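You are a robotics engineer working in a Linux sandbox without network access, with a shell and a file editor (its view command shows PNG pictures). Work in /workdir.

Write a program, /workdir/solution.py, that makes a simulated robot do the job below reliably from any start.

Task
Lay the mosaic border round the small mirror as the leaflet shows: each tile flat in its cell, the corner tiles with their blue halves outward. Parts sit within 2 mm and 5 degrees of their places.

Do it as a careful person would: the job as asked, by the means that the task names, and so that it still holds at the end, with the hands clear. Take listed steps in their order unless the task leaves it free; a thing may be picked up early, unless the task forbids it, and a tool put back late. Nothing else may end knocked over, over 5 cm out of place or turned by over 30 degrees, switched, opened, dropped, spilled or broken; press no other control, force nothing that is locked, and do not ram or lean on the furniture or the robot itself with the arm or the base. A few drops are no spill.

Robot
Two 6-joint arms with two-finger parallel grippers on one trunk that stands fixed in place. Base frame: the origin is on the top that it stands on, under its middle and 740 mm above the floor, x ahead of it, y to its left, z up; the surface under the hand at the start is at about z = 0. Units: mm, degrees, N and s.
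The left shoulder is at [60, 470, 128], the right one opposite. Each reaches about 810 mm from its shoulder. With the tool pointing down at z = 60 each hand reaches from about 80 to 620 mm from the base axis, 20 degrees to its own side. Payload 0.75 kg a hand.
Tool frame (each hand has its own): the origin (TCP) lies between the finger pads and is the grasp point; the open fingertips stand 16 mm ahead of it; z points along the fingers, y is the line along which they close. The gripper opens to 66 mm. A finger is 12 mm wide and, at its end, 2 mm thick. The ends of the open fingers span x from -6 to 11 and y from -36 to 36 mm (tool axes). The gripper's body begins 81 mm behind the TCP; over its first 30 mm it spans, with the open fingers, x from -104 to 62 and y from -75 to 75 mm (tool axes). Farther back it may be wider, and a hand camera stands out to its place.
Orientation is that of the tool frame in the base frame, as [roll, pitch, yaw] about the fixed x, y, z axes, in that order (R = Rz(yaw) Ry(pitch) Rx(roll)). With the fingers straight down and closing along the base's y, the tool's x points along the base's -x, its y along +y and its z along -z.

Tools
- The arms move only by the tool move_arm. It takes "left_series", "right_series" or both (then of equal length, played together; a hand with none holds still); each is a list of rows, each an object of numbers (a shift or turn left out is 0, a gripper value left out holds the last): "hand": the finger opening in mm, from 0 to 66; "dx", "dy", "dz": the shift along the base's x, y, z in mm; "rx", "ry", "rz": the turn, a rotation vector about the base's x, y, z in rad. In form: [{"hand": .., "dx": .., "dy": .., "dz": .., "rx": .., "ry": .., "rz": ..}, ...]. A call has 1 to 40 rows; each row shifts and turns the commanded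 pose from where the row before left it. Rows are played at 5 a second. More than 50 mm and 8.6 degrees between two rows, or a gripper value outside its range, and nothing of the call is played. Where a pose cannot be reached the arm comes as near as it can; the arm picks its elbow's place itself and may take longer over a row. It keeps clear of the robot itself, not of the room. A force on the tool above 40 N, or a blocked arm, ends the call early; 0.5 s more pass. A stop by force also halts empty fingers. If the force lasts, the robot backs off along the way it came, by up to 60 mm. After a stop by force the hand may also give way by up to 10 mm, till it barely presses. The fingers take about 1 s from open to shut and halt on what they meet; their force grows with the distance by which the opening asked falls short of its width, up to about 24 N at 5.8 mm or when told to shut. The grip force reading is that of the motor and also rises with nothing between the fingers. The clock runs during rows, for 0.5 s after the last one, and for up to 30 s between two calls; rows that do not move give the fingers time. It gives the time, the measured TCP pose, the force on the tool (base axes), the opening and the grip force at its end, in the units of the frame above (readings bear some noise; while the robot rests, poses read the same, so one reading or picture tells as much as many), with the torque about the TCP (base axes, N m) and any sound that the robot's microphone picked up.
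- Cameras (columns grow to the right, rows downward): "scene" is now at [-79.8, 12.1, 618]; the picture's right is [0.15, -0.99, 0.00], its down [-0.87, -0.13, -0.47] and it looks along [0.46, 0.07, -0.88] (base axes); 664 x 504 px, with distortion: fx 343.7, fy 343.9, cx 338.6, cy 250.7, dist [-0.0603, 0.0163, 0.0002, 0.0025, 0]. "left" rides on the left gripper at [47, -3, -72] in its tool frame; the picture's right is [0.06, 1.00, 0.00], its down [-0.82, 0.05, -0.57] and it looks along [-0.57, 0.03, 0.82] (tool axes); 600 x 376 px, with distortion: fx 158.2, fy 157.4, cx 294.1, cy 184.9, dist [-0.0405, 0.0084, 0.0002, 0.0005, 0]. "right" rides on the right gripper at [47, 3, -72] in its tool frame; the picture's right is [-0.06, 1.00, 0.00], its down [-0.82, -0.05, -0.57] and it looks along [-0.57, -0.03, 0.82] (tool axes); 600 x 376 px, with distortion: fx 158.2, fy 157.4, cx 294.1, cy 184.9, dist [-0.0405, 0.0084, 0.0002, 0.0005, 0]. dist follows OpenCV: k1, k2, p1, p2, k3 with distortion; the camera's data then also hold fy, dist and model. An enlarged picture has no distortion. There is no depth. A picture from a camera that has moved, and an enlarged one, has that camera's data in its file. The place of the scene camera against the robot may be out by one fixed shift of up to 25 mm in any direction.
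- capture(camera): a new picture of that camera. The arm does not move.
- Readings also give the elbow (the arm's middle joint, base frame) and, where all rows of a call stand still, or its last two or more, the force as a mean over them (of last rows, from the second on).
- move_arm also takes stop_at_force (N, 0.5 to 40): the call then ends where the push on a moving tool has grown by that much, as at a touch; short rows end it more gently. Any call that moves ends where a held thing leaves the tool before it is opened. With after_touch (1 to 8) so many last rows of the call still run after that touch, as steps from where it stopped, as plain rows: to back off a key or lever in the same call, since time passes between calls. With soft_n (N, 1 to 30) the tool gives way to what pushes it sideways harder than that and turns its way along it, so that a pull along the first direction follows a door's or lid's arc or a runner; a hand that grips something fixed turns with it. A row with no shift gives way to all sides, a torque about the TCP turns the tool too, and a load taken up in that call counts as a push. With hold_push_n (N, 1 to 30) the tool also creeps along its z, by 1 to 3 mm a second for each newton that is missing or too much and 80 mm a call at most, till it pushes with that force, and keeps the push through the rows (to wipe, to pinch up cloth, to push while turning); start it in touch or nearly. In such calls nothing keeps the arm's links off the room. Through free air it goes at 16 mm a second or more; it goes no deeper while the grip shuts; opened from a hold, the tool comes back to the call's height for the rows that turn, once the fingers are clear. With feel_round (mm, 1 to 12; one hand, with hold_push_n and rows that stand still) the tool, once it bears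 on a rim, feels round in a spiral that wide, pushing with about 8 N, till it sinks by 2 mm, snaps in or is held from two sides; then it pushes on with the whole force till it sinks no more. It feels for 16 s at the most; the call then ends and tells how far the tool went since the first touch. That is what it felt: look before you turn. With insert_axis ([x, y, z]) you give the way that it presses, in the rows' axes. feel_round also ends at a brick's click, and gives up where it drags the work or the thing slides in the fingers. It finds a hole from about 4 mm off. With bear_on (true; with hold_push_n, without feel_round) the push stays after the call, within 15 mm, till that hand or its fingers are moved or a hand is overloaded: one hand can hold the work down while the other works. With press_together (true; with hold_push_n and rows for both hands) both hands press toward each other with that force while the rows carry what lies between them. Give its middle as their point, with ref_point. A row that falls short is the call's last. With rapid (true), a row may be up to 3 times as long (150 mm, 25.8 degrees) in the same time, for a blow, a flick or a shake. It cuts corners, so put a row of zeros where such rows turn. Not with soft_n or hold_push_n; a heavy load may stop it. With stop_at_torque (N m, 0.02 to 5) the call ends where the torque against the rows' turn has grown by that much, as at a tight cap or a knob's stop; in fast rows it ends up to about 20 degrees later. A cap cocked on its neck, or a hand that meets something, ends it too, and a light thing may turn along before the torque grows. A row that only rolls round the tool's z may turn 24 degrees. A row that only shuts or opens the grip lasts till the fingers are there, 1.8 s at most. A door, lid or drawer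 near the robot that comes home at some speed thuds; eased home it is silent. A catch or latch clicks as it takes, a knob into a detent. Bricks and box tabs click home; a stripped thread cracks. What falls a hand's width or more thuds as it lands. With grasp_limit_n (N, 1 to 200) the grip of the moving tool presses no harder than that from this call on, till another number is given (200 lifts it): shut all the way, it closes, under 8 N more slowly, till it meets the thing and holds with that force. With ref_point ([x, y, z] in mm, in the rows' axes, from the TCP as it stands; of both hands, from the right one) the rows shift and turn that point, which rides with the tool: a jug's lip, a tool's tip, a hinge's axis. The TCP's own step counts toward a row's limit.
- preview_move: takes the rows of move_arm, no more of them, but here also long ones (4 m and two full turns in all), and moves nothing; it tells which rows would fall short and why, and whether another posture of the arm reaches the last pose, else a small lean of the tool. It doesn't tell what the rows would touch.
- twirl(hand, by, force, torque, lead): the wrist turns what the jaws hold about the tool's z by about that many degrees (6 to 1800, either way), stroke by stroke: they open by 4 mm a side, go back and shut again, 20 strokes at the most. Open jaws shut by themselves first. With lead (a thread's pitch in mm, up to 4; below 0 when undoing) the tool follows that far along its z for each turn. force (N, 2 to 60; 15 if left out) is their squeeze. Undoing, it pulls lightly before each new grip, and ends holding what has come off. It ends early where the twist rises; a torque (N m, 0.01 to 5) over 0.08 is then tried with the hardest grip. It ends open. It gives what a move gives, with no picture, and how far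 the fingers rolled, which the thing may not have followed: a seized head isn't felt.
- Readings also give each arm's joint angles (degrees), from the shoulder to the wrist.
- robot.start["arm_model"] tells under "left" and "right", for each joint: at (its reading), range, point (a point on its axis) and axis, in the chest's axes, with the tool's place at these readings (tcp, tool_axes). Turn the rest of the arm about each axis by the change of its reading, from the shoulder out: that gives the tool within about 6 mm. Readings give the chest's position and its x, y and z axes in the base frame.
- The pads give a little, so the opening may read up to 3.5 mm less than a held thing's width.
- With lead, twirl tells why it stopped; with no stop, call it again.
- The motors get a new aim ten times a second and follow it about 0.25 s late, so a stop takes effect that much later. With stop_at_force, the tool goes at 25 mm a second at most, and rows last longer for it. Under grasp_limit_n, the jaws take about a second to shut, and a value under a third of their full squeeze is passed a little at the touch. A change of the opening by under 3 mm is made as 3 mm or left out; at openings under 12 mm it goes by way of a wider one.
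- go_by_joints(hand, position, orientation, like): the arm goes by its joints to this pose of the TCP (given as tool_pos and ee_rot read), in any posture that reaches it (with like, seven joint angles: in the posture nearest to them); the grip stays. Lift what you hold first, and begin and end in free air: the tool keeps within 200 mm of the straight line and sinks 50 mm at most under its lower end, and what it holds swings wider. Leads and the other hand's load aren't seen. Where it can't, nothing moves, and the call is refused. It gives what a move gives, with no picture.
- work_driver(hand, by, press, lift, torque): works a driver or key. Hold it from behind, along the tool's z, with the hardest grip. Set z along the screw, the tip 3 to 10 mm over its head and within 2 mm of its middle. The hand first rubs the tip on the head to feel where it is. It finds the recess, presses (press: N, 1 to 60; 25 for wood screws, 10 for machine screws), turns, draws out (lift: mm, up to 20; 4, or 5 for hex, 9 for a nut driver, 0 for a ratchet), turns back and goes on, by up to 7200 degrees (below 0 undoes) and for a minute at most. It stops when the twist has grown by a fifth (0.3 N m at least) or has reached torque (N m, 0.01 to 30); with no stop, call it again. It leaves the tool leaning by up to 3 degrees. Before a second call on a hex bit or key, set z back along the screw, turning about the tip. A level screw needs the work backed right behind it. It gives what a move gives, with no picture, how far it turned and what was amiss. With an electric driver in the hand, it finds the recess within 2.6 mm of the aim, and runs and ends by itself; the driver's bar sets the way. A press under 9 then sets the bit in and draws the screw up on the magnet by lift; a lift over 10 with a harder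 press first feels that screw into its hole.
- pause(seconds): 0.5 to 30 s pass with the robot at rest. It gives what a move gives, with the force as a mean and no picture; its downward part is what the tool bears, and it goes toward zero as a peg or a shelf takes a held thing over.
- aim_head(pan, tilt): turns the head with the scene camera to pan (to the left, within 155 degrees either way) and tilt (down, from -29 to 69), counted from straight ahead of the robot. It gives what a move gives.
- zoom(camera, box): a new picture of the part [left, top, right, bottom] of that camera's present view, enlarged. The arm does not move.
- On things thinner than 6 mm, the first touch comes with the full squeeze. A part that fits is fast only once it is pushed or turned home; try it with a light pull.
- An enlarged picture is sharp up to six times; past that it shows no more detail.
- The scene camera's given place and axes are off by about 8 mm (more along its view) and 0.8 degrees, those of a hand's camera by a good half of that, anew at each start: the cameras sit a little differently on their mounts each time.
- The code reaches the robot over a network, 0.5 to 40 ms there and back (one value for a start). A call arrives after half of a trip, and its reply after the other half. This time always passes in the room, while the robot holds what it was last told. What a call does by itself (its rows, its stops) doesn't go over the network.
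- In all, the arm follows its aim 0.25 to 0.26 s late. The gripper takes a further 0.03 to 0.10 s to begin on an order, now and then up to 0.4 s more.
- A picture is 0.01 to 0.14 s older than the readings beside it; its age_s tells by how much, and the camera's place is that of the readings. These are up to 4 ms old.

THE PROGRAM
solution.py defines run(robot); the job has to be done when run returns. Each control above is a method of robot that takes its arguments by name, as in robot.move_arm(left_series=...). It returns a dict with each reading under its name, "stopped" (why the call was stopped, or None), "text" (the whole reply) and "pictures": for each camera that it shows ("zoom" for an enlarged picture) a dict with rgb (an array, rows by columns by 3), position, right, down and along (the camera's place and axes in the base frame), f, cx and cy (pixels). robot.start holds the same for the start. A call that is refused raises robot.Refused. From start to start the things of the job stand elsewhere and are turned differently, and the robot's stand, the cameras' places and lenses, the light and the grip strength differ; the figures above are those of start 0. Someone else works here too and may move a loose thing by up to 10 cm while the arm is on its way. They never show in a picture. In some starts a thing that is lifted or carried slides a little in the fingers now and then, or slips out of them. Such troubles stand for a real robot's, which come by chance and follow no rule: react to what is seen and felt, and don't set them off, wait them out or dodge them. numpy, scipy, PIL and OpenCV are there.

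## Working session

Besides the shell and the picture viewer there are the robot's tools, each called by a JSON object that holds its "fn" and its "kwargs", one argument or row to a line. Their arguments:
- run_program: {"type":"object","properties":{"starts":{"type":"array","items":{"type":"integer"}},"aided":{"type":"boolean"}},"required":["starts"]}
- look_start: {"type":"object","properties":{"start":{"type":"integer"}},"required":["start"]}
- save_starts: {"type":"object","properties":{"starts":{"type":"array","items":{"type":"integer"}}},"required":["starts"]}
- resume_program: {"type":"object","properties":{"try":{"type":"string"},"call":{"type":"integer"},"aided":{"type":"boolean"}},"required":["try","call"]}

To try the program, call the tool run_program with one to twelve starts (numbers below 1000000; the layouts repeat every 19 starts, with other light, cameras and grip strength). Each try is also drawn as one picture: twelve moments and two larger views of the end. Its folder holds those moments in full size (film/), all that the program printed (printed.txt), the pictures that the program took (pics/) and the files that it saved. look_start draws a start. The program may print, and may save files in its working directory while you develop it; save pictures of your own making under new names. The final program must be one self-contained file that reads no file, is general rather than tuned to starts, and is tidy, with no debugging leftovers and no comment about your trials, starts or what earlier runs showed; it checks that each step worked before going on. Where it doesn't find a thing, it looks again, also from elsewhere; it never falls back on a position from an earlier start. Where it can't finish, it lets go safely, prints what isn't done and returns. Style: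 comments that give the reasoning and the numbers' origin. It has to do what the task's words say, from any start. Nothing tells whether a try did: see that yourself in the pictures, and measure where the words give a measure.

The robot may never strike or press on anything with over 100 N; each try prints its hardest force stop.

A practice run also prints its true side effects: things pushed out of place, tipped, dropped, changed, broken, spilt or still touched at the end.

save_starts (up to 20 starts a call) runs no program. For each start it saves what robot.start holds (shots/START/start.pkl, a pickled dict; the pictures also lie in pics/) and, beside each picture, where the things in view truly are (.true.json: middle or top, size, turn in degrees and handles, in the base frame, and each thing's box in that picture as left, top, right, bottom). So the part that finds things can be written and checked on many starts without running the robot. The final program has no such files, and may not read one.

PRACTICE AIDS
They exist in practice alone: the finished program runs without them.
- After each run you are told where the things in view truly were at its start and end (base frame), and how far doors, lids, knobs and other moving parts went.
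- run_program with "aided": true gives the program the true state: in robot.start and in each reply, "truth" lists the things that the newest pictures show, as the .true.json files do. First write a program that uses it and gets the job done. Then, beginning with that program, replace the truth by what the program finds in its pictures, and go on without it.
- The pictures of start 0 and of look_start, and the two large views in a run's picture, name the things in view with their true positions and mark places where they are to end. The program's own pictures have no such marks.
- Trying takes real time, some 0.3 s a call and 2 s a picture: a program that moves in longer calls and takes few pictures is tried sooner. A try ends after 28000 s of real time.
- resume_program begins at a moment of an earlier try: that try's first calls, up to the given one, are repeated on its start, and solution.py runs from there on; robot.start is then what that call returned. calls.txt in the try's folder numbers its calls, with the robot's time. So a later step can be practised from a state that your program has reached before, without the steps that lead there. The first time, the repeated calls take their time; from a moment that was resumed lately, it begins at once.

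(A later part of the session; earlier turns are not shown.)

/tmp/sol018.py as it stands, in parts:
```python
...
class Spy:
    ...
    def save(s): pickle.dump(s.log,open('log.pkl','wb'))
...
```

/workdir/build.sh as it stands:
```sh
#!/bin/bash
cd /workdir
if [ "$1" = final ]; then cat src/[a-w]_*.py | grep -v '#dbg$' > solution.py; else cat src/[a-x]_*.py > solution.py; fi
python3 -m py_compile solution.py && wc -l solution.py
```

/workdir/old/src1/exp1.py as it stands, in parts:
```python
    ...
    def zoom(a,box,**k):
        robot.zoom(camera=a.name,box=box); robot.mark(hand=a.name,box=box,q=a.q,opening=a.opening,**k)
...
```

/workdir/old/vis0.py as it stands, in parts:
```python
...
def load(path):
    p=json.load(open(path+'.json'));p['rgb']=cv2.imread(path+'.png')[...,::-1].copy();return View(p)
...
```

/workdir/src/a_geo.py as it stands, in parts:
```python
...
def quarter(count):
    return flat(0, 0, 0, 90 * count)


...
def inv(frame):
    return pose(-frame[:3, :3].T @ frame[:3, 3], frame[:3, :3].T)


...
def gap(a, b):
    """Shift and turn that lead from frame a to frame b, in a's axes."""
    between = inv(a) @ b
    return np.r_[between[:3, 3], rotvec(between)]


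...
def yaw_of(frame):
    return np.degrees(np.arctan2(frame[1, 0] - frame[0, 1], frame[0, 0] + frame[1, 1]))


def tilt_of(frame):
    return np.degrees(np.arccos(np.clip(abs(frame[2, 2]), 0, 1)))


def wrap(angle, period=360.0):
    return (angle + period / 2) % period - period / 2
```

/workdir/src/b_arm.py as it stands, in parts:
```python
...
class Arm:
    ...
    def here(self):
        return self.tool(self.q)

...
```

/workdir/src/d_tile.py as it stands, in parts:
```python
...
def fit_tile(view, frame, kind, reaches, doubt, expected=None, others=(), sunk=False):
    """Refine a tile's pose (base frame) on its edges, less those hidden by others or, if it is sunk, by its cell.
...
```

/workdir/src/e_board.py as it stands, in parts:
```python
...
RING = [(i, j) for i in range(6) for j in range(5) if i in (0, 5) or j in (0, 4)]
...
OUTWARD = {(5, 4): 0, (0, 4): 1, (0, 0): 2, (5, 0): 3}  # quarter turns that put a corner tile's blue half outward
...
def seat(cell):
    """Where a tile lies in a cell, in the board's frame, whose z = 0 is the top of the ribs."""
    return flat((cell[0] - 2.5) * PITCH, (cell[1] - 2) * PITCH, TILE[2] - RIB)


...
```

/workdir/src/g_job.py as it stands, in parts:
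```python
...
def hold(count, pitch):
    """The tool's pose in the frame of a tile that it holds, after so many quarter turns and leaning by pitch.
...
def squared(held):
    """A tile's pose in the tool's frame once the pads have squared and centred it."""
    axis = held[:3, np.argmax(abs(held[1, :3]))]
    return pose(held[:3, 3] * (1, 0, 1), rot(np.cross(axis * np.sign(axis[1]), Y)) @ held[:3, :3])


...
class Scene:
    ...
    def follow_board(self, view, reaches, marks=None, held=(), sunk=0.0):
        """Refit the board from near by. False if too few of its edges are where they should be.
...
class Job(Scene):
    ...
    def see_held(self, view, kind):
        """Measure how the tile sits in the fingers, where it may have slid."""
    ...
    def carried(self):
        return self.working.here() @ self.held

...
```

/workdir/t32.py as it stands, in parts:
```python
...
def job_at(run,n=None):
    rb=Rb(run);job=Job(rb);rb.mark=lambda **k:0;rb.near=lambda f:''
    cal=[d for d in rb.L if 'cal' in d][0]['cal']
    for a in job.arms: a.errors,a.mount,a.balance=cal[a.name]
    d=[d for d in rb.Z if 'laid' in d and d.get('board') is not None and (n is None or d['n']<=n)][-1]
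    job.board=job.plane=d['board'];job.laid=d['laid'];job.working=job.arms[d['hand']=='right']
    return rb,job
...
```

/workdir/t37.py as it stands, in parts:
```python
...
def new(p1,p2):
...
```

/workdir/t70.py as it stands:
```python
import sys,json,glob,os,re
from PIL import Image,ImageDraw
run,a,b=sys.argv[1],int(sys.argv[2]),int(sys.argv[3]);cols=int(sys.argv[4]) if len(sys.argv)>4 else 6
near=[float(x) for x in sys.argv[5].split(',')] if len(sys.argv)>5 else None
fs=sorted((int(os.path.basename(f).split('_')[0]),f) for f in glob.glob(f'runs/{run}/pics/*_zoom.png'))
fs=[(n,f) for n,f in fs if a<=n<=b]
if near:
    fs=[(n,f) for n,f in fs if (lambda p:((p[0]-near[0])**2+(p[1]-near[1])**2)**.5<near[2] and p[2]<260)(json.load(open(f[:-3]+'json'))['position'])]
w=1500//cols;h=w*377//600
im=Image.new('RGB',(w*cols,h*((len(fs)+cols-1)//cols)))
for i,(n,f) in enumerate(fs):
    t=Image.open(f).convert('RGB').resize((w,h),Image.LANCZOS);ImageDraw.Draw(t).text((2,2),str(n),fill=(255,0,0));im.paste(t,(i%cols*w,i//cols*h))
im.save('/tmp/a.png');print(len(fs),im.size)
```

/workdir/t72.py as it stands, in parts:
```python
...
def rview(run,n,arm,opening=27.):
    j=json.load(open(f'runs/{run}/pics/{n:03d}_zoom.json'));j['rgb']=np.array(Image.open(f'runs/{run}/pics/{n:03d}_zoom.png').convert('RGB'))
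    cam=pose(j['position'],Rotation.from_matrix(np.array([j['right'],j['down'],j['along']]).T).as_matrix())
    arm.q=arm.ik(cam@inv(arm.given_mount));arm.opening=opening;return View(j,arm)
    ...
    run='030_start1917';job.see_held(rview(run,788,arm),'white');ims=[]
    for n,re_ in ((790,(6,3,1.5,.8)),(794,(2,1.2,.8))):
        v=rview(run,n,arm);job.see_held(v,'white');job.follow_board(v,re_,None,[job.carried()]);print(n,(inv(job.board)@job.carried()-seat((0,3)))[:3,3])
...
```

```bash
cd /workdir; grep -vE "board change|   lie|   held|   mark|   low|   cell|fits" runs/032_start1917/dbg.txt | cut -c1-150 | tail -26; grep -c RIVAL runs/032_start1917/dbg.txt; sed -i 's/^    for n,re_ in/    for n,re_ in/' t72.py; python3 t72.py | tail -7; ./build.sh final; cp solution.py old/final_033.py; md5sum solution.py
```

```text
  set down at [342.  156.   23.4] 35.15213636788781 tool tilt 25
blue [339.39 160.25  16.3 ] call 80
  plan left 0.3 True tool yaw -0 tilt 0
   tile blue [334.68 160.01  16.61] yaw -89.8 tilt 0.3 borne 0.97 sure 1.00 [-0.  0.  1.] TRUE blue d 2 tilt 0 z [10.0, 21.0]
   again [334.82 160.35  16.46] yaw -89.5 tilt 0.0 borne 0.93
   gripped 27.2 off [0.61 0.51 0.83]
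  lay (0, 2) 0
   down [-0.73  0.05  0.04 -0.51  0.73  0.01] out 0.80 top 0.35 push -3.4
   check (0, 2) [-0.42 -0.02 -0.16] yaw 0.0 tilt 0.3 True True TRUE blue d 1 tilt 0 z [22.0, 33.0]
   LAID (0, 2) TRUE blue d 1 tilt 0 z [22.0, 33.0]
   board [334.82   7.05  25.22] -90.2 0.4 (232, 241)
   board [335.12   7.14  25.45] -90.2 0.5 (229, 229)
   check (5, 4) [ 0.56  0.02 -0.14] yaw 0.1 tilt 0.3 True True TRUE two-colour d 1 tilt 0 z [22.0, 33.0]
   LAID (5, 4) TRUE two-colour d 1 tilt 0 z [22.0, 33.0]
   check (4, 4) [-0.45  0.47 -0.16] yaw -0.1 tilt 0.4 True True TRUE teal d 2 tilt 0 z [22.0, 33.0]
   LAID (4, 4) TRUE teal d 1 tilt 0 z [22.0, 33.0]
   check (4, 0) [-0.74 -0.46 -0.21] yaw -0.2 tilt 0.4 True True TRUE teal d 1 tilt 0 z [22.0, 33.0]
   LAID (4, 0) TRUE teal d 1 tilt 0 z [22.0, 33.0]
   check (3, 4) [ 0.01 -0.13 -0.42] yaw -0.0 tilt 1.0 True True TRUE teal d 29 tilt 0 z [22.0, 33.0]
   LAID (3, 4) TRUE teal d 29 tilt 0 z [22.0, 33.0]
   check (3, 0) [ 0.17  0.46 -0.21] yaw -0.4 tilt 0.3 True True TRUE blue d 0 tilt 0 z [22.0, 33.0]
   LAID (3, 0) TRUE blue d 0 tilt 0 z [22.0, 33.0]
   check (1, 4) [ 0.3   0.08 -0.28] yaw 0.7 tilt 0.3 True True TRUE teal d 1 tilt 0 z [22.0, 33.0]
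   LAID (1, 4) TRUE teal d 1 tilt 0 z [22.0, 33.0]
   check (0, 0) [-0.5  -0.11  0.28] yaw 0.3 tilt 0.9 True True TRUE two-colour d 0 tilt 0 z [22.0, 33.0]
   LAID (0, 0) TRUE two-colour d 0 tilt 0 z [22.0, 33.0]
0
   held [ 0.87  0.47 18.27] change [ 1.13  0.47 -3.27] [-0.    0.1   0.08] borne 0.72 open 27.0
   held [ 1.09  0.04 17.79] change [-0.22 -0.43  0.48] [-0.01 -0.07  0.03] borne 0.91 open 27.0
   board change [-0.32 -0.03  0.47] [ 0.24 -0.15  0.06] z 0.5 46 50
790 [ 1.06 32.78 21.05]
   held [ 1.18 -0.   17.93] change [-0.08 -0.04 -0.14] [ 0.02  0.06 -0.02] borne 0.77 open 27.0
   board change [-0.13  0.66 -0.18] [-0.46  0.18  0.17] z 0.3 29 31
794 [ 0.89 -0.85  8.46]
1844 solution.py
4fee148a9c9829e54b1658bc70b76867  solution.py
```

```bash
cd /workdir && python3 - <<'EOF'
import json,glob,os,numpy as np
for run in sorted(glob.glob('runs/030_start*')):
    P=sorted((int(os.path.basename(f).split('_')[0]),json.load(open(f))) for f in glob.glob(run+'/pics/*_zoom.json'))
    out=[];i=0
    while i<len(P):
        j=i
        while j<len(P) and np.linalg.norm(np.array(P[j][1]['position'])-P[i][1]['position'])<45: j+=1
        if j-i>=9: out.append((P[i][0],P[j-1][0],j-i))
        i=j
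    print(run[-4:],out)
EOF
```

```text
1911 [(155, 206, 9), (624, 662, 11), (776, 836, 15)]
1912 [(219, 260, 9), (595, 640, 10), (653, 684, 10)]
1913 [(475, 506, 9), (521, 546, 9), (792, 841, 12)]
1914 [(299, 391, 27)]
1915 [(158, 202, 10)]
1916 [(89, 118, 9), (219, 260, 9), (292, 371, 19), (384, 488, 29), (747, 789, 9)]
1917 [(420, 458, 12), (673, 705, 9), (879, 941, 12)]
1918 [(358, 422, 25), (438, 465, 10), (668, 700, 9)]
1919 []
1920 [(588, 630, 9), (687, 713, 9)]
```

```bash
cd /workdir && python3 t70.py 030_start1914 292 420 10; cp /tmp/a.png /tmp/b.png; python3 t70.py 030_start1916 380 495 10; python3 -c "
from PIL import Image
a=Image.open('/tmp/b.png');b=Image.open('/tmp/a.png');c=Image.new('RGB',(1500,a.height+b.height+10));c.paste(a,(0,0));c.paste(b,(0,a.height+10));c.save('/tmp/a.png')"
```

```text
38 (1500, 376)
32 (1500, 376)
```

View /tmp/a.png

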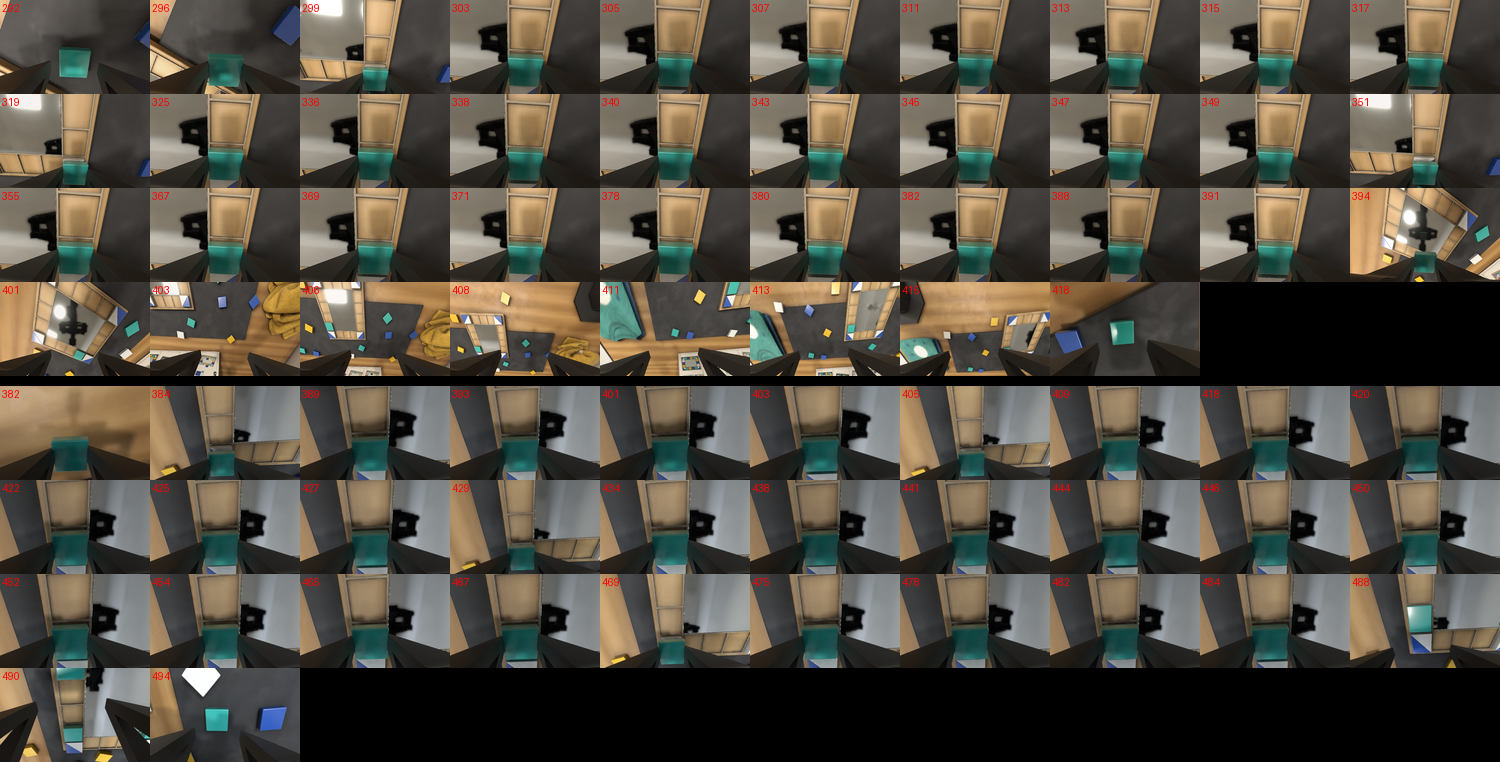

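```bash
cd /workdir && cat > t76.py <<'EOF'
from t72 import *
import glob,os
rb,job=job_at('031_start1914',300);run='030_start1914';arm=job.arms[0];job.working=arm
lib.log=lambda *a:0
B=job.board;job.laid={c:seat(c)@quarter(OUTWARD[c]) for c in OUTWARD}
job.held=inv(hold(0,0));job.gripped=None
v=rview(run,296,arm);best=None
for p in (-20,-10,0,10,20):
    job.held=inv(hold(0,p));job.gripped=None
    f,b,s=fit_tile(v,arm.here()@job.held,'teal',(3,2,1,.6),(2,2,2,3,3,3))
    if best is None or s>best[0]:best=(s,p,inv(arm.here())@f)
print(best[:2]);job.held=squared(best[2]);job.see_held(v,'teal')
for n in sorted(int(os.path.basename(f).split('_')[0]) for f in glob.glob(f'runs/{run}/pics/*zoom.png')):
    if not 299<=n<=391: continue
    v=rview(run,n,arm);job.see_held(v,'teal');wide=v.f<350;b0=job.board
    ok=job.follow_board(v,(6,3,1.5,.8) if wide else (2,1.2,.8),None,[job.carried()]);t=inv(job.board)@job.carried()
    cell=min(RING,key=lambda c:np.linalg.norm((seat(c)-t)[:2,3]))
    print(n,'W' if wide else ' ',ok,'dB',gap(b0,job.board)[:3].round(1),cell,(t-seat(cell))[:3,3].round(1),'yaw %.1f tilt %.1f'%(wrap(yaw_of(t),90),tilt_of(t)),'held',job.held[:3,3].round(1))
EOF
python3 t76.py
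```

```text
(np.float64(15.818122969423483), 0)
299 W True dB [ 1.4 -0.4  0.3] (5, 4) [-1.8 -0.6 21.2] yaw 0.2 tilt 3.5 held [-0.1  0.2 15.7]
303   True dB [0.1 0.3 0. ] (4, 4) [ 0.8 -0.5  2.9] yaw 0.2 tilt 3.0 held [-0.5  0.3 16.7]
305   True dB [ 0.  -0.1 -0. ] (4, 4) [-0.1  0.8 -0.9] yaw 0.1 tilt 2.9 held [ 0.   0.2 15.5]
307   True dB [-0.2 -0.   0.3] (4, 4) [ 1.2 -0.1  4.2] yaw 0.2 tilt 3.2 held [-0.5  0.4 16.6]
311   True dB [ 0.1 -0.  -0.3] (4, 4) [ 1.1 -0.6  4.7] yaw -0.1 tilt 3.0 held [-0.5  0.4 16.7]
313   True dB [ 0.2  0.  -0.1] (4, 4) [-0.2  0.2 -0.8] yaw -0.3 tilt 2.7 held [ 0.1  0.1 15.4]
315   True dB [ 0.1 -0.   0.4] (4, 4) [ 1.  -0.7  4.7] yaw -0.2 tilt 3.0 held [-0.5  0.4 16.6]
317   True dB [-0.   0.1 -0.2] (4, 4) [-0.4  0.3 -0.6] yaw -0.2 tilt 2.7 held [ 0.1  0.1 15.4]
319 W True dB [-0.4  0.   0. ] (5, 4) [-0.7  1.4 17.9] yaw -0.2 tilt 3.5 held [-0.1  0.2 15.7]
325   True dB [0.2 0.2 0. ] (4, 4) [ 1.4 -0.8  3.4] yaw 0.0 tilt 3.1 held [-0.5  0.4 16.7]
336   True dB [-0.3 -0.2 -0.1] (4, 4) [ 1.  -0.6  5.4] yaw -0.1 tilt 3.3 held [-0.5  0.4 16.6]
338   True dB [ 0.3 -0.1 -0.1] (4, 4) [-0.4  0.4 -0.5] yaw -0.2 tilt 2.7 held [-0.1  0.1 15.7]
340   True dB [-0.1  0.1  0.1] (4, 4) [ 0.6 -0.3  4.5] yaw -0.1 tilt 3.0 held [-0.5  0.4 16.6]
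343   True dB [-0.1  0.4  0.2] (4, 4) [ 1.2 -0.6  4.5] yaw -0.0 tilt 3.2 held [-0.5  0.4 16.7]
345   True dB [ 0.3 -0.5  0. ] (4, 4) [-0.2  0.2 -0.8] yaw -0.2 tilt 2.7 held [-0.   0.1 15.6]
347   True dB [ 0.1  0.2 -0. ] (4, 4) [ 1.1 -0.9  4.3] yaw -0.1 tilt 3.1 held [-0.6  0.4 16.7]
349   True dB [ 0.1 -0.1 -0.2] (4, 4) [-0.1 -0.1 -1.2] yaw -0.2 tilt 2.7 held [ 0.   0.1 15.6]
351 W True dB [-0.2  0.2  0.3] (5, 4) [ 0.6  1.  21.2] yaw 0.1 tilt 3.9 held [-0.1  0.2 15.7]
355   True dB [ 0.  -0.1 -0.1] (4, 4) [2.  0.2 1.6] yaw 0.2 tilt 2.9 held [-0.5  0.4 16.7]
367   True dB [ 0.   0.2 -0.1] (4, 4) [ 1.1 -0.5  3.9] yaw 0.0 tilt 3.2 held [-0.5  0.4 16.7]
369   True dB [-0.3  0.1 -0.1] (4, 4) [-0.1  1.4  0.4] yaw 0.0 tilt 2.7 held [-0.4  0.3 16. ]
371   True dB [ 0.2 -0.3  0.1] (4, 4) [0.9 0.5 6.7] yaw 0.1 tilt 3.3 held [-0.5  0.4 16.5]
378   True dB [ 0.   0.4 -0.1] (4, 4) [ 1.1 -0.4  3.4] yaw 0.1 tilt 3.3 held [-0.5  0.4 16.7]
380   True dB [ 0.2 -0.2 -0.1] (4, 4) [-0.5  1.  -0.1] yaw -0.0 tilt 2.8 held [ 0.1  0.1 15.5]
382   True dB [-0.2 -0.1  0.1] (4, 4) [0.6 0.6 4.3] yaw -0.0 tilt 3.1 held [-0.5  0.4 16.6]
388   True dB [-0.2  0.1  0. ] (4, 4) [ 1.  -0.8  4.4] yaw -0.1 tilt 3.3 held [-0.6  0.3 16.7]
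391   True dB [ 0.3 -0.1  0.3] (4, 4) [-0.1  0.9 -1.1] yaw -0.1 tilt 2.7 held [ 0.   0.2 15.5]
```

```bash
cd /workdir && cmp solution.py old/final_033.py; grep -cE "dbg|DROPPED|pickle" solution.py
```

```text
0
```

{"fn": "run_program", "kwargs": {
  "starts": [1921,1922,1923,1924,1925,1926,1927,1928,1929,1936]
}}

```text
start 1921: the program ran to its end; ended at 989 s after 878 calls; force stops 0; side effects: none; picture: runs/033_start1921/film.png
truly, at the start (base frame, mm): small mirror board middle [335.0, 8.0, 17.0], turned -90.0 degrees; two-colour corner tile middle [451.0, 294.0, 16.0], turned 147.0 degrees; two-colour corner tile middle [386.0, -211.0, 16.0], turned -172.0 degrees; two-colour corner tile middle [425.0, -163.0, 16.0], turned 174.0 degrees; two-colour corner tile middle [212.0, 235.0, 14.0], turned 22.0 degrees; teal mosaic tile middle [405.0, 229.0, 16.0], turned 88.0 degrees; yellow mosaic tile middle [382.0, 295.0, 16.0], turned -117.0 degrees; blue mosaic tile middle [449.0, -115.0, 16.0], turned 174.0 degrees; teal mosaic tile middle [325.0, -223.0, 16.0], turned -94.0 degrees; yellow mosaic tile middle [185.0, 167.0, 6.0], turned 86.0 degrees; blue mosaic tile middle [210.0, 331.0, 13.0], turned -114.0 degrees; white mosaic tile middle [405.0, 163.0, 16.0], turned 7.0 degrees; teal mosaic tile middle [273.0, -189.0, 16.0], turned 31.0 degrees; yellow mosaic tile middle [337.0, -135.0, 16.0], turned 179.0 degrees; blue mosaic tile middle [312.0, 187.0, 16.0], turned -76.0 degrees; teal mosaic tile middle [243.0, 162.0, 16.0], turned -67.0 degrees
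truly, at the end (base frame, mm): small mirror board middle [335.0, 8.0, 17.0], turned -90.0 degrees; two-colour corner tile middle [396.0, 85.0, 28.0], turned 180.0 degrees; two-colour corner tile middle [396.0, -70.0, 28.0], turned 90.0 degrees; two-colour corner tile middle [272.0, -70.0, 28.0], turned 0.0 degrees; two-colour corner tile middle [272.0, 86.0, 28.0], turned -90.0 degrees; teal mosaic tile middle [397.0, 54.0, 28.0], turned 90.0 degrees; yellow mosaic tile middle [304.0, 86.0, 28.0], turned 0.0 degrees; blue mosaic tile middle [335.0, -70.0, 28.0], turned 0.0 degrees; teal mosaic tile middle [397.0, -39.0, 28.0], turned -90.0 degrees; yellow mosaic tile middle [397.0, -7.0, 28.0], turned 90.0 degrees; blue mosaic tile middle [397.0, 23.0, 28.0], turned 0.0 degrees; white mosaic tile middle [367.0, 86.0, 28.0], turned -90.0 degrees; teal mosaic tile middle [273.0, 54.0, 28.0], turned 180.0 degrees; yellow mosaic tile middle [365.0, -70.0, 28.0], turned 180.0 degrees; blue mosaic tile middle [273.0, -7.0, 28.0], turned -1.0 degrees; teal mosaic tile middle [272.0, -38.0, 28.0], turned 0.0 degrees
Trying again: the tile looks different from every side
The border is laid.

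start 1922: the program ran to its end; ended at 1062 s after 969 calls; force stops 0; side effects: none; picture: runs/033_start1922/film.png
truly, at the start (base frame, mm): small mirror board middle [335.0, 58.0, 17.0], turned -90.0 degrees; two-colour corner tile middle [381.0, 369.0, 16.0], turned 59.0 degrees; two-colour corner tile middle [405.0, -163.0, 16.0], turned -91.0 degrees; two-colour corner tile middle [335.0, -163.0, 16.0], turned -81.0 degrees; two-colour corner tile middle [209.0, 364.0, 13.0], turned 165.0 degrees; teal mosaic tile middle [412.0, 202.0, 16.0], turned 2.0 degrees; yellow mosaic tile middle [218.0, 286.0, 16.0], turned -56.0 degrees; blue mosaic tile middle [423.0, -73.0, 16.0], turned 126.0 degrees; teal mosaic tile middle [405.0, -229.0, 16.0], turned 86.0 degrees; yellow mosaic tile middle [327.0, 224.0, 16.0], turned -35.0 degrees; blue mosaic tile middle [312.0, 359.0, 16.0], turned 108.0 degrees; white mosaic tile middle [450.0, 264.0, 16.0], turned -1.0 degrees; teal mosaic tile middle [204.0, -245.0, 11.0], turned 103.0 degrees; yellow mosaic tile middle [211.0, 67.0, 14.0], turned 161.0 degrees; blue mosaic tile middle [335.0, 279.0, 16.0], turned -86.0 degrees; yellow mosaic tile middle [210.0, -30.0, 13.0], turned 87.0 degrees
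truly, at the end (base frame, mm): small mirror board middle [335.0, 58.0, 17.0], turned -90.0 degrees; two-colour corner tile middle [273.0, -19.0, 28.0], turned 0.0 degrees; two-colour corner tile middle [397.0, 135.0, 28.0], turned 180.0 degrees; two-colour corner tile middle [397.0, -20.0, 28.0], turned 90.0 degrees; two-colour corner tile middle [273.0, 136.0, 28.0], turned -90.0 degrees; teal mosaic tile middle [273.0, 12.0, 28.0], turned 0.0 degrees; yellow mosaic tile middle [397.0, 43.0, 28.0], turned -90.0 degrees; blue mosaic tile middle [336.0, -19.0, 28.0], turned 180.0 degrees; teal mosaic tile middle [397.0, 12.0, 28.0], turned 180.0 degrees; yellow mosaic tile middle [304.0, 136.0, 28.0], turned 90.0 degrees; blue mosaic tile middle [336.0, 136.0, 28.0], turned -90.0 degrees; white mosaic tile middle [305.0, -19.0, 28.0], turned 0.0 degrees; teal mosaic tile middle [273.0, 104.0, 28.0], turned -90.0 degrees; yellow mosaic tile middle [273.0, 74.0, 28.0], turned -90.0 degrees; blue mosaic tile middle [397.0, 74.0, 28.0], turned 0.0 degrees; yellow mosaic tile middle [365.0, -19.0, 28.0], turned 0.0 degrees
The border is laid.

start 1923: the program ran to its end; ended at 912 s after 832 calls; force stops 0; side effects: none; picture: runs/033_start1923/film.png
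truly, at the start (base frame, mm): small mirror board middle [335.0, 8.0, 17.0], turned -90.0 degrees; two-colour corner tile middle [446.0, 302.0, 16.0], turned 64.0 degrees; two-colour corner tile middle [352.0, -210.0, 16.0], turned -138.0 degrees; two-colour corner tile middle [447.0, -98.0, 16.0], turned -86.0 degrees; two-colour corner tile middle [262.0, 338.0, 13.0], turned -108.0 degrees; teal mosaic tile middle [436.0, 221.0, 16.0], turned 140.0 degrees; yellow mosaic tile middle [364.0, 308.0, 16.0], turned -152.0 degrees; blue mosaic tile middle [449.0, -215.0, 16.0], turned 96.0 degrees; teal mosaic tile middle [367.0, -294.0, 16.0], turned -99.0 degrees; yellow mosaic tile middle [216.0, 135.0, 16.0], turned -103.0 degrees; blue mosaic tile middle [264.0, 271.0, 16.0], turned 108.0 degrees; white mosaic tile middle [405.0, 163.0, 16.0], turned 7.0 degrees; teal mosaic tile middle [210.0, -207.0, 14.0], turned -40.0 degrees; yellow mosaic tile middle [360.0, -135.0, 16.0], turned 7.0 degrees; blue mosaic tile middle [335.0, 229.0, 16.0], turned -86.0 degrees; teal mosaic tile middle [346.0, 177.0, 16.0], turned -46.0 degrees
truly, at the end (base frame, mm): small mirror board middle [335.0, 8.0, 17.0], turned -90.0 degrees; two-colour corner tile middle [396.0, -70.0, 28.0], turned 90.0 degrees; two-colour corner tile middle [273.0, -69.0, 28.0], turned 0.0 degrees; two-colour corner tile middle [396.0, 86.0, 28.0], turned -180.0 degrees; teal mosaic tile middle [272.0, -38.0, 28.0], turned -180.0 degrees; yellow mosaic tile middle [304.0, 86.0, 28.0], turned -90.0 degrees; blue mosaic tile middle [273.0, -7.0, 28.0], turned 180.0 degrees; teal mosaic tile middle [397.0, -39.0, 28.0], turned 0.0 degrees; yellow mosaic tile middle [397.0, -7.0, 28.0], turned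 -90.0 degrees; blue mosaic tile middle [335.0, 86.0, 28.0], turned 0.0 degrees; white mosaic tile middle [366.0, 86.0, 28.0], turned -180.0 degrees; teal mosaic tile middle [397.0, 54.0, 28.0], turned -180.0 degrees; yellow mosaic tile middle [366.0, -70.0, 28.0], turned -90.0 degrees; blue mosaic tile middle [397.0, 24.0, 28.0], turned 180.0 degrees; teal mosaic tile middle [273.0, 55.0, 28.0], turned 0.0 degrees; blue mosaic tile middle [334.0, -70.0, 28.0], turned -180.0 degrees
The border is laid.

start 1924: the program ran to its end; ended at 855 s after 771 calls; force stops 0; side effects: none; picture: runs/033_start1924/film.png
truly, at the start (base frame, mm): small mirror board middle [335.0, 8.0, 17.0], turned -90.0 degrees; two-colour corner tile middle [387.0, 322.0, 16.0], turned -93.0 degrees; two-colour corner tile middle [405.0, -213.0, 16.0], turned -91.0 degrees; two-colour corner tile middle [335.0, -213.0, 16.0], turned -81.0 degrees; two-colour corner tile middle [298.0, 290.0, 16.0], turned -104.0 degrees; teal mosaic tile middle [417.0, 213.0, 16.0], turned -139.0 degrees; yellow mosaic tile middle [219.0, 343.0, 12.0], turned -58.0 degrees; blue mosaic tile middle [408.0, -165.0, 16.0], turned -176.0 degrees; teal mosaic tile middle [465.0, -267.0, 12.0], turned -138.0 degrees; yellow mosaic tile middle [216.0, -7.0, 16.0], turned 13.0 degrees; blue mosaic tile middle [265.0, 229.0, 16.0], turned -87.0 degrees; white mosaic tile middle [405.0, 163.0, 16.0], turned 7.0 degrees; teal mosaic tile middle [393.0, -282.0, 16.0], turned 91.0 degrees; blue mosaic tile middle [335.0, 229.0, 16.0], turned -86.0 degrees; teal mosaic tile middle [219.0, 173.0, 16.0], turned -125.0 degrees; yellow mosaic tile middle [218.0, -112.0, 16.0], turned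 -22.0 degrees
truly, at the end (base frame, mm): small mirror board middle [335.0, 8.0, 17.0], turned -90.0 degrees; two-colour corner tile middle [273.0, 86.0, 28.0], turned -90.0 degrees; two-colour corner tile middle [397.0, -70.0, 28.0], turned 90.0 degrees; two-colour corner tile middle [273.0, -69.0, 28.0], turned 0.0 degrees; two-colour corner tile middle [397.0, 86.0, 28.0], turned -180.0 degrees; teal mosaic tile middle [397.0, 55.0, 28.0], turned 90.0 degrees; yellow mosaic tile middle [304.0, 86.0, 28.0], turned 90.0 degrees; blue mosaic tile middle [273.0, -7.0, 28.0], turned 179.0 degrees; teal mosaic tile middle [273.0, -39.0, 28.0], turned 0.0 degrees; yellow mosaic tile middle [273.0, 24.0, 28.0], turned 89.0 degrees; blue mosaic tile middle [335.0, 86.0, 28.0], turned 180.0 degrees; white mosaic tile middle [366.0, 85.0, 28.0], turned -179.0 degrees; teal mosaic tile middle [396.0, -38.0, 28.0], turned 90.0 degrees; yellow mosaic tile middle [396.0, -8.0, 28.0], turned 90.0 degrees; blue mosaic tile middle [397.0, 23.0, 28.0], turned -90.0 degrees; teal mosaic tile middle [272.0, 54.0, 28.0], turned 0.0 degrees
The border is laid.

start 1925: the program ran to its end; ended at 854 s after 773 calls; force stops 0; side effects: none; picture: runs/033_start1925/film.png
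truly, at the start (base frame, mm): small mirror board middle [292.0, -7.0, 17.0], turned 176.0 degrees; two-colour corner tile middle [343.0, 324.0, 16.0], turned -52.0 degrees; two-colour corner tile middle [451.0, -154.0, 16.0], turned -90.0 degrees; two-colour corner tile middle [335.0, -213.0, 16.0], turned -81.0 degrees; two-colour corner tile middle [263.0, 265.0, 16.0], turned -136.0 degrees; teal mosaic tile middle [405.0, 229.0, 16.0], turned 88.0 degrees; yellow mosaic tile middle [225.0, 327.0, 16.0], turned 167.0 degrees; blue mosaic tile middle [405.0, -147.0, 16.0], turned 172.0 degrees; teal mosaic tile middle [446.0, -274.0, 16.0], turned 107.0 degrees; yellow mosaic tile middle [262.0, 145.0, 16.0], turned 42.0 degrees; blue mosaic tile middle [453.0, 341.0, 12.0], turned 100.0 degrees; white mosaic tile middle [418.0, 159.0, 16.0], turned 23.0 degrees; teal mosaic tile middle [216.0, -177.0, 16.0], turned 54.0 degrees; yellow mosaic tile middle [204.0, 124.0, 12.0], turned 128.0 degrees; blue mosaic tile middle [355.0, 232.0, 16.0], turned 31.0 degrees; teal mosaic tile middle [335.0, 163.0, 16.0], turned -99.0 degrees
truly, at the end (base frame, mm): small mirror board middle [292.0, -7.0, 17.0], turned 176.0 degrees; two-colour corner tile middle [210.0, -64.0, 28.0], turned -3.0 degrees; two-colour corner tile middle [219.0, 60.0, 28.0], turned -94.0 degrees; two-colour corner tile middle [365.0, -74.0, 28.0], turned 86.0 degrees; two-colour corner tile middle [373.0, 50.0, 28.0], turned 177.0 degrees; teal mosaic tile middle [250.0, 58.0, 28.0], turned 176.0 degrees; yellow mosaic tile middle [311.0, 54.0, 28.0], turned 176.0 degrees; blue mosaic tile middle [303.0, -69.0, 28.0], turned -4.0 degrees; teal mosaic tile middle [334.0, -72.0, 28.0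], turned -4.0 degrees; yellow mosaic tile middle [371.0, 19.0, 28.0], turned 87.0 degrees; blue mosaic tile middle [370.0, -12.0, 28.0], turned 86.0 degrees; white mosaic tile middle [217.0, 29.0, 28.0], turned -93.0 degrees; teal mosaic tile middle [241.0, -66.0, 28.0], turned 176.0 degrees; yellow mosaic tile middle [212.0, -32.0, 28.0], turned -4.0 degrees; blue mosaic tile middle [281.0, 55.0, 28.0], turned -4.0 degrees; teal mosaic tile middle [342.0, 52.0, 28.0], turned 176.0 degrees
Trying again: the tile is of another kind
The border is laid.

start 1926: the program ran to its end; ended at 977 s after 847 calls; force stops 0; side effects: none; picture: runs/033_start1926/film.png
truly, at the start (base frame, mm): small mirror board middle [335.0, 8.0, 17.0], turned -90.0 degrees; two-colour corner tile middle [412.0, 317.0, 16.0], turned -75.0 degrees; two-colour corner tile middle [412.0, -120.0, 16.0], turned -84.0 degrees; two-colour corner tile middle [335.0, -213.0, 16.0], turned -81.0 degrees; two-colour corner tile middle [472.0, 333.0, 6.0], turned -162.0 degrees; teal mosaic tile middle [405.0, 229.0, 16.0], turned 88.0 degrees; yellow mosaic tile middle [232.0, 277.0, 16.0], turned 79.0 degrees; blue mosaic tile middle [446.0, -164.0, 16.0], turned 173.0 degrees; teal mosaic tile middle [391.0, -282.0, 16.0], turned -12.0 degrees; yellow mosaic tile middle [169.0, -31.0, 6.0], turned -106.0 degrees; blue mosaic tile middle [231.0, 207.0, 16.0], turned 56.0 degrees; white mosaic tile middle [405.0, 163.0, 16.0], turned 7.0 degrees; teal mosaic tile middle [465.0, -299.0, 12.0], turned 147.0 degrees; yellow mosaic tile middle [221.0, -110.0, 16.0], turned 72.0 degrees; blue mosaic tile middle [331.0, 218.0, 16.0], turned -156.0 degrees; teal mosaic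 tile middle [200.0, 27.0, 10.0], turned -172.0 degrees
truly, at the end (base frame, mm): small mirror board middle [335.0, 8.0, 17.0], turned -90.0 degrees; two-colour corner tile middle [397.0, 86.0, 28.0], turned -180.0 degrees; two-colour corner tile middle [273.0, -70.0, 28.0], turned 0.0 degrees; two-colour corner tile middle [397.0, -69.0, 28.0], turned 90.0 degrees; two-colour corner tile middle [273.0, 86.0, 28.0], turned -90.0 degrees; teal mosaic tile middle [397.0, 54.0, 28.0], turned -90.0 degrees; yellow mosaic tile middle [304.0, 86.0, 28.0], turned -90.0 degrees; blue mosaic tile middle [334.0, 86.0, 28.0], turned 0.0 degrees; teal mosaic tile middle [396.0, -39.0, 28.0], turned 0.0 degrees; yellow mosaic tile middle [397.0, -7.0, 28.0], turned 180.0 degrees; blue mosaic tile middle [396.0, 24.0, 28.0], turned 180.0 degrees; white mosaic tile middle [366.0, 86.0, 28.0], turned 90.0 degrees; teal mosaic tile middle [273.0, 54.0, 28.0], turned 0.0 degrees; yellow mosaic tile middle [272.0, 23.0, 28.0], turned 0.0 degrees; blue mosaic tile middle [273.0, -8.0, 28.0], turned 90.0 degrees; teal mosaic tile middle [272.0, -38.0, 28.0], turned 90.0 degrees
Trying again: a place is out of reach
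Trying again: the tile is of another kind
The border is laid.

start 1927: the program ran to its end; ended at 1012 s after 975 calls; force stops 0; side effects: none; picture: runs/033_start1927/film.png
truly, at the start (base frame, mm): small mirror board middle [261.0, -5.0, 17.0], turned -179.0 degrees; two-colour corner tile middle [223.0, 287.0, 16.0], turned -90.0 degrees; two-colour corner tile middle [405.0, -213.0, 16.0], turned -91.0 degrees; two-colour corner tile middle [418.0, -49.0, 16.0], turned 123.0 degrees; two-colour corner tile middle [434.0, 319.0, 16.0], turned 113.0 degrees; teal mosaic tile middle [432.0, 228.0, 16.0], turned -15.0 degrees; yellow mosaic tile middle [285.0, 283.0, 16.0], turned 113.0 degrees; blue mosaic tile middle [324.0, -215.0, 16.0], turned 66.0 degrees; teal mosaic tile middle [276.0, -203.0, 16.0], turned -97.0 degrees; yellow mosaic tile middle [228.0, 126.0, 16.0], turned -85.0 degrees; blue mosaic tile middle [227.0, 229.0, 16.0], turned 114.0 degrees; white mosaic tile middle [429.0, 156.0, 16.0], turned -177.0 degrees; teal mosaic tile middle [206.0, -180.0, 11.0], turned -180.0 degrees; yellow mosaic tile middle [280.0, -139.0, 16.0], turned 75.0 degrees; blue mosaic tile middle [362.0, 211.0, 16.0], turned -169.0 degrees; teal mosaic tile middle [358.0, 135.0, 16.0], turned 61.0 degrees
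truly, at the end (base frame, mm): small mirror board middle [261.0, -5.0, 17.0], turned -179.0 degrees; two-colour corner tile middle [185.0, -69.0, 28.0], turned 1.0 degrees; two-colour corner tile middle [182.0, 55.0, 28.0], turned -89.0 degrees; two-colour corner tile middle [340.0, -65.0, 28.0], turned 91.0 degrees; two-colour corner tile middle [337.0, 59.0, 28.0], turned -179.0 degrees; teal mosaic tile middle [214.0, 57.0, 28.0], turned -89.0 degrees; yellow mosaic tile middle [184.0, -37.0, 28.0], turned 92.0 degrees; blue mosaic tile middle [277.0, -67.0, 28.0], turned -89.0 degrees; teal mosaic tile middle [309.0, -66.0, 28.0], turned 1.0 degrees; yellow mosaic tile middle [338.0, 28.0, 28.0], turned -179.0 degrees; blue mosaic tile middle [183.0, -6.0, 28.0], turned 91.0 degrees; white mosaic tile middle [183.0, 25.0, 28.0], turned 91.0 degrees; teal mosaic tile middle [216.0, -68.0, 28.0], turned -89.0 degrees; yellow mosaic tile middle [246.0, -67.0, 28.0], turned 92.0 degrees; blue mosaic tile middle [339.0, -2.0, 28.0], turned -89.0 degrees; teal mosaic tile middle [306.0, 58.0, 28.0], turned 1.0 degrees
Trying again: the tile won't go into its cell
The border is laid.

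start 1928: the program ran to its end; ended at 924 s after 832 calls; force stops 0; side effects: none; picture: runs/033_start1928/film.png
truly, at the start (base frame, mm): small mirror board middle [301.0, 4.0, 17.0], turned 2.0 degrees; two-colour corner tile middle [438.0, 339.0, 13.0], turned -67.0 degrees; two-colour corner tile middle [402.0, -125.0, 16.0], turned 62.0 degrees; two-colour corner tile middle [335.0, -213.0, 16.0], turned -81.0 degrees; two-colour corner tile middle [466.0, 261.0, 11.0], turned -164.0 degrees; teal mosaic tile middle [413.0, 230.0, 16.0], turned -99.0 degrees; yellow mosaic tile middle [240.0, 218.0, 16.0], turned -102.0 degrees; blue mosaic tile middle [445.0, -32.0, 16.0], turned 31.0 degrees; teal mosaic tile middle [198.0, -211.0, 11.0], turned 32.0 degrees; yellow mosaic tile middle [264.0, 143.0, 16.0], turned -109.0 degrees; blue mosaic tile middle [264.0, 298.0, 16.0], turned 101.0 degrees; white mosaic tile middle [399.0, 181.0, 16.0], turned 38.0 degrees; teal mosaic tile middle [285.0, -299.0, 16.0], turned 74.0 degrees; yellow mosaic tile middle [165.0, -25.0, 6.0], turned -6.0 degrees; blue mosaic tile middle [400.0, 126.0, 16.0], turned -17.0 degrees; teal mosaic tile middle [318.0, 137.0, 16.0], turned -9.0 degrees
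truly, at the end (base frame, mm): small mirror board middle [301.0, 4.0, 17.0], turned 2.0 degrees; two-colour corner tile middle [222.0, 64.0, 28.0], turned -88.0 degrees; two-colour corner tile middle [380.0, -56.0, 28.0], turned 92.0 degrees; two-colour corner tile middle [225.0, -61.0, 28.0], turned 2.0 degrees; two-colour corner tile middle [376.0, 70.0, 28.0], turned -178.0 degrees; teal mosaic tile middle [253.0, 65.0, 28.0], turned -178.0 degrees; yellow mosaic tile middle [314.0, 67.0, 28.0], turned -88.0 degrees; blue mosaic tile middle [318.0, -57.0, 28.0], turned 2.0 degrees; teal mosaic tile middle [257.0, -60.0, 28.0], turned 92.0 degrees; yellow mosaic tile middle [377.0, 38.0, 28.0], turned 92.0 degrees; blue mosaic tile middle [223.0, 2.0, 28.0], turned 92.0 degrees; white mosaic tile middle [222.0, 33.0, 28.0], turned -178.0 degrees; teal mosaic tile middle [349.0, -56.0, 28.0], turned 2.0 degrees; yellow mosaic tile middle [288.0, -58.0, 28.0], turned -178.0 degrees; blue mosaic tile middle [284.0, 66.0, 28.0], turned -88.0 degrees; teal mosaic tile middle [345.0, 68.0, 28.0], turned 2.0 degrees
The border is laid.

start 1929: the program ran to its end; ended at 912 s after 826 calls; force stops 0; side effects: none; picture: runs/033_start1929/film.png
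truly, at the start (base frame, mm): small mirror board middle [216.0, -14.0, 17.0], turned -172.0 degrees; two-colour corner tile middle [454.0, 339.0, 13.0], turned 153.0 degrees; two-colour corner tile middle [405.0, -213.0, 16.0], turned -91.0 degrees; two-colour corner tile middle [332.0, -181.0, 16.0], turned 5.0 degrees; two-colour corner tile middle [256.0, 330.0, 16.0], turned 120.0 degrees; teal mosaic tile middle [333.0, 214.0, 16.0], turned -79.0 degrees; yellow mosaic tile middle [333.0, 324.0, 16.0], turned 49.0 degrees; blue mosaic tile middle [386.0, -137.0, 16.0], turned 145.0 degrees; teal mosaic tile middle [434.0, -312.0, 16.0], turned 89.0 degrees; yellow mosaic tile middle [305.0, 140.0, 16.0], turned -34.0 degrees; blue mosaic tile middle [252.0, 185.0, 16.0], turned -84.0 degrees; white mosaic tile middle [405.0, 163.0, 16.0], turned 7.0 degrees; teal mosaic tile middle [314.0, -266.0, 16.0], turned -47.0 degrees; yellow mosaic tile middle [384.0, 23.0, 16.0], turned -148.0 degrees; blue mosaic tile middle [423.0, 87.0, 16.0], turned -39.0 degrees; blue mosaic tile middle [229.0, -190.0, 16.0], turned 49.0 degrees
truly, at the end (base frame, mm): small mirror board middle [216.0, -14.0, 17.0], turned -172.0 degrees; two-colour corner tile middle [149.0, -87.0, 27.0], turned 8.0 degrees; two-colour corner tile middle [131.0, 36.0, 27.0], turned -82.0 degrees; two-colour corner tile middle [301.0, -64.0, 28.0], turned 98.0 degrees; two-colour corner tile middle [283.0, 59.0, 28.0], turned -172.0 degrees; teal mosaic tile middle [180.0, -82.0, 28.0], turned -81.0 degrees; yellow mosaic tile middle [210.0, -78.0, 28.0], turned -82.0 degrees; blue mosaic tile middle [139.0, -26.0, 27.0], turned 8.0 degrees; teal mosaic tile middle [270.0, -69.0, 28.0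], turned 8.0 degrees; yellow mosaic tile middle [144.0, -56.0, 27.0], turned -172.0 degrees; blue mosaic tile middle [192.0, 45.0, 28.0], turned -82.0 degrees; white mosaic tile middle [135.0, 5.0, 27.0], turned 98.0 degrees; teal mosaic tile middle [252.0, 53.0, 28.0], turned -82.0 degrees; yellow mosaic tile middle [222.0, 50.0, 28.0], turned 9.0 degrees; blue mosaic tile middle [292.0, -2.0, 28.0], turned 8.0 degrees; teal mosaic tile middle [162.0, 40.0, 27.0], turned 98.0 degrees
Trying again: the tile is of another kind
Trying again: the tile is of another kind
Trying again: the tile isn't where it was
Trying again: the tile isn't where it was
The border is laid.

start 1936: the program ran to its end; ended at 925 s after 800 calls; force stops 0; side effects: none; picture: runs/033_start1936/film.png
truly, at the start (base frame, mm): small mirror board middle [335.0, 8.0, 17.0], turned -90.0 degrees; two-colour corner tile middle [439.0, 286.0, 16.0], turned 121.0 degrees; two-colour corner tile middle [405.0, -213.0, 16.0], turned -91.0 degrees; two-colour corner tile middle [309.0, -198.0, 16.0], turned -100.0 degrees; two-colour corner tile middle [217.0, 204.0, 16.0], turned 75.0 degrees; teal mosaic tile middle [405.0, 229.0, 16.0], turned 88.0 degrees; yellow mosaic tile middle [323.0, 332.0, 16.0], turned -6.0 degrees; blue mosaic tile middle [448.0, -42.0, 16.0], turned 80.0 degrees; teal mosaic tile middle [466.0, -242.0, 11.0], turned 170.0 degrees; blue mosaic tile middle [450.0, 342.0, 12.0], turned -16.0 degrees; white mosaic tile middle [438.0, 177.0, 16.0], turned -111.0 degrees; teal mosaic tile middle [303.0, -293.0, 16.0], turned 150.0 degrees; blue mosaic tile middle [335.0, 229.0, 16.0], turned -86.0 degrees; teal mosaic tile middle [301.0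, 174.0, 16.0], turned 94.0 degrees; yellow mosaic tile middle [210.0, 63.0, 14.0], turned 172.0 degrees; blue mosaic tile middle [202.0, -181.0, 10.0], turned 90.0 degrees
truly, at the end (base frame, mm): small mirror board middle [321.0, -30.0, 17.0], turned -90.0 degrees; two-colour corner tile middle [383.0, 47.0, 28.0], turned 180.0 degrees; two-colour corner tile middle [259.0, 47.0, 28.0], turned -90.0 degrees; two-colour corner tile middle [382.0, -109.0, 28.0], turned 90.0 degrees; two-colour corner tile middle [258.0, -107.0, 28.0], turned 0.0 degrees; teal mosaic tile middle [383.0, 16.0, 28.0], turned -90.0 degrees; yellow mosaic tile middle [290.0, 48.0, 28.0], turned 180.0 degrees; blue mosaic tile middle [382.0, -15.0, 28.0], turned -91.0 degrees; teal mosaic tile middle [258.0, -77.0, 28.0], turned -1.0 degrees; yellow mosaic tile middle [382.0, -45.0, 28.0], turned 0.0 degrees; blue mosaic tile middle [321.0, -107.0, 28.0], turned 90.0 degrees; white mosaic tile middle [352.0, 48.0, 28.0], turned 0.0 degrees; teal mosaic tile middle [382.0, -77.0, 28.0], turned -1.0 degrees; yellow mosaic tile middle [351.0, -108.0, 28.0], turned 89.0 degrees; blue mosaic tile middle [320.0, 48.0, 28.0], turned 90.0 degrees; teal mosaic tile middle [259.0, 16.0, 28.0], turned -90.0 degrees
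While looking round: the board wasn't seen well
The border is laid.
```

```bash
cd /workdir; cmp solution.py old/final_033.py && cmp solution.py runs/033_start1936/solution.py && echo same-file
python3 - <<'EOF'
import glob,os,json
from PIL import Image,ImageDraw
runs=sorted(glob.glob('runs/033_start*'))
im=Image.new('RGB',(1500,4*314))
for i,run in enumerate(runs):
    P=sorted((int(os.path.basename(f).split('_')[0]),f) for f in glob.glob(run+'/pics/*_zoom.json'))
    n,f=[(n,f) for n,f in P if json.load(open(f))['f']<280][-1]
    t=Image.open(f[:-4]+'png').convert('RGB').resize((500,314),Image.LANCZOS)
    ImageDraw.Draw(t).text((3,3),f'{run[-4:]} pic {n} of {P[-1][0]}',fill=(255,0,0));im.paste(t,(i%3*500,i//3*314))
im.save('/tmp/b.png')
EOF
python3 t70.py 033_start1936 1 62 7
python3 - <<'EOF'
import glob,os,json
print([(int(os.path.basename(f).split('_')[0]),round(json.load(open(f))['position'][2])) for f in sorted(glob.glob('/workdir/runs/033_start1936/pics/0[0-6]*_zoom.json'))])
EOF
```

```text
same-file
22 (1498, 536)
[(6, 312), (8, 313), (10, 342), (12, 344), (15, 342), (17, 251), (20, 193), (22, 159), (25, 202), (28, 223), (30, 158), (34, 306), (36, 306), (38, 348), (41, 341), (43, 328), (46, 258), (48, 194), (51, 160), (53, 200), (56, 225), (58, 164), (63, 314), (65, 314), (68, 340)]
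```

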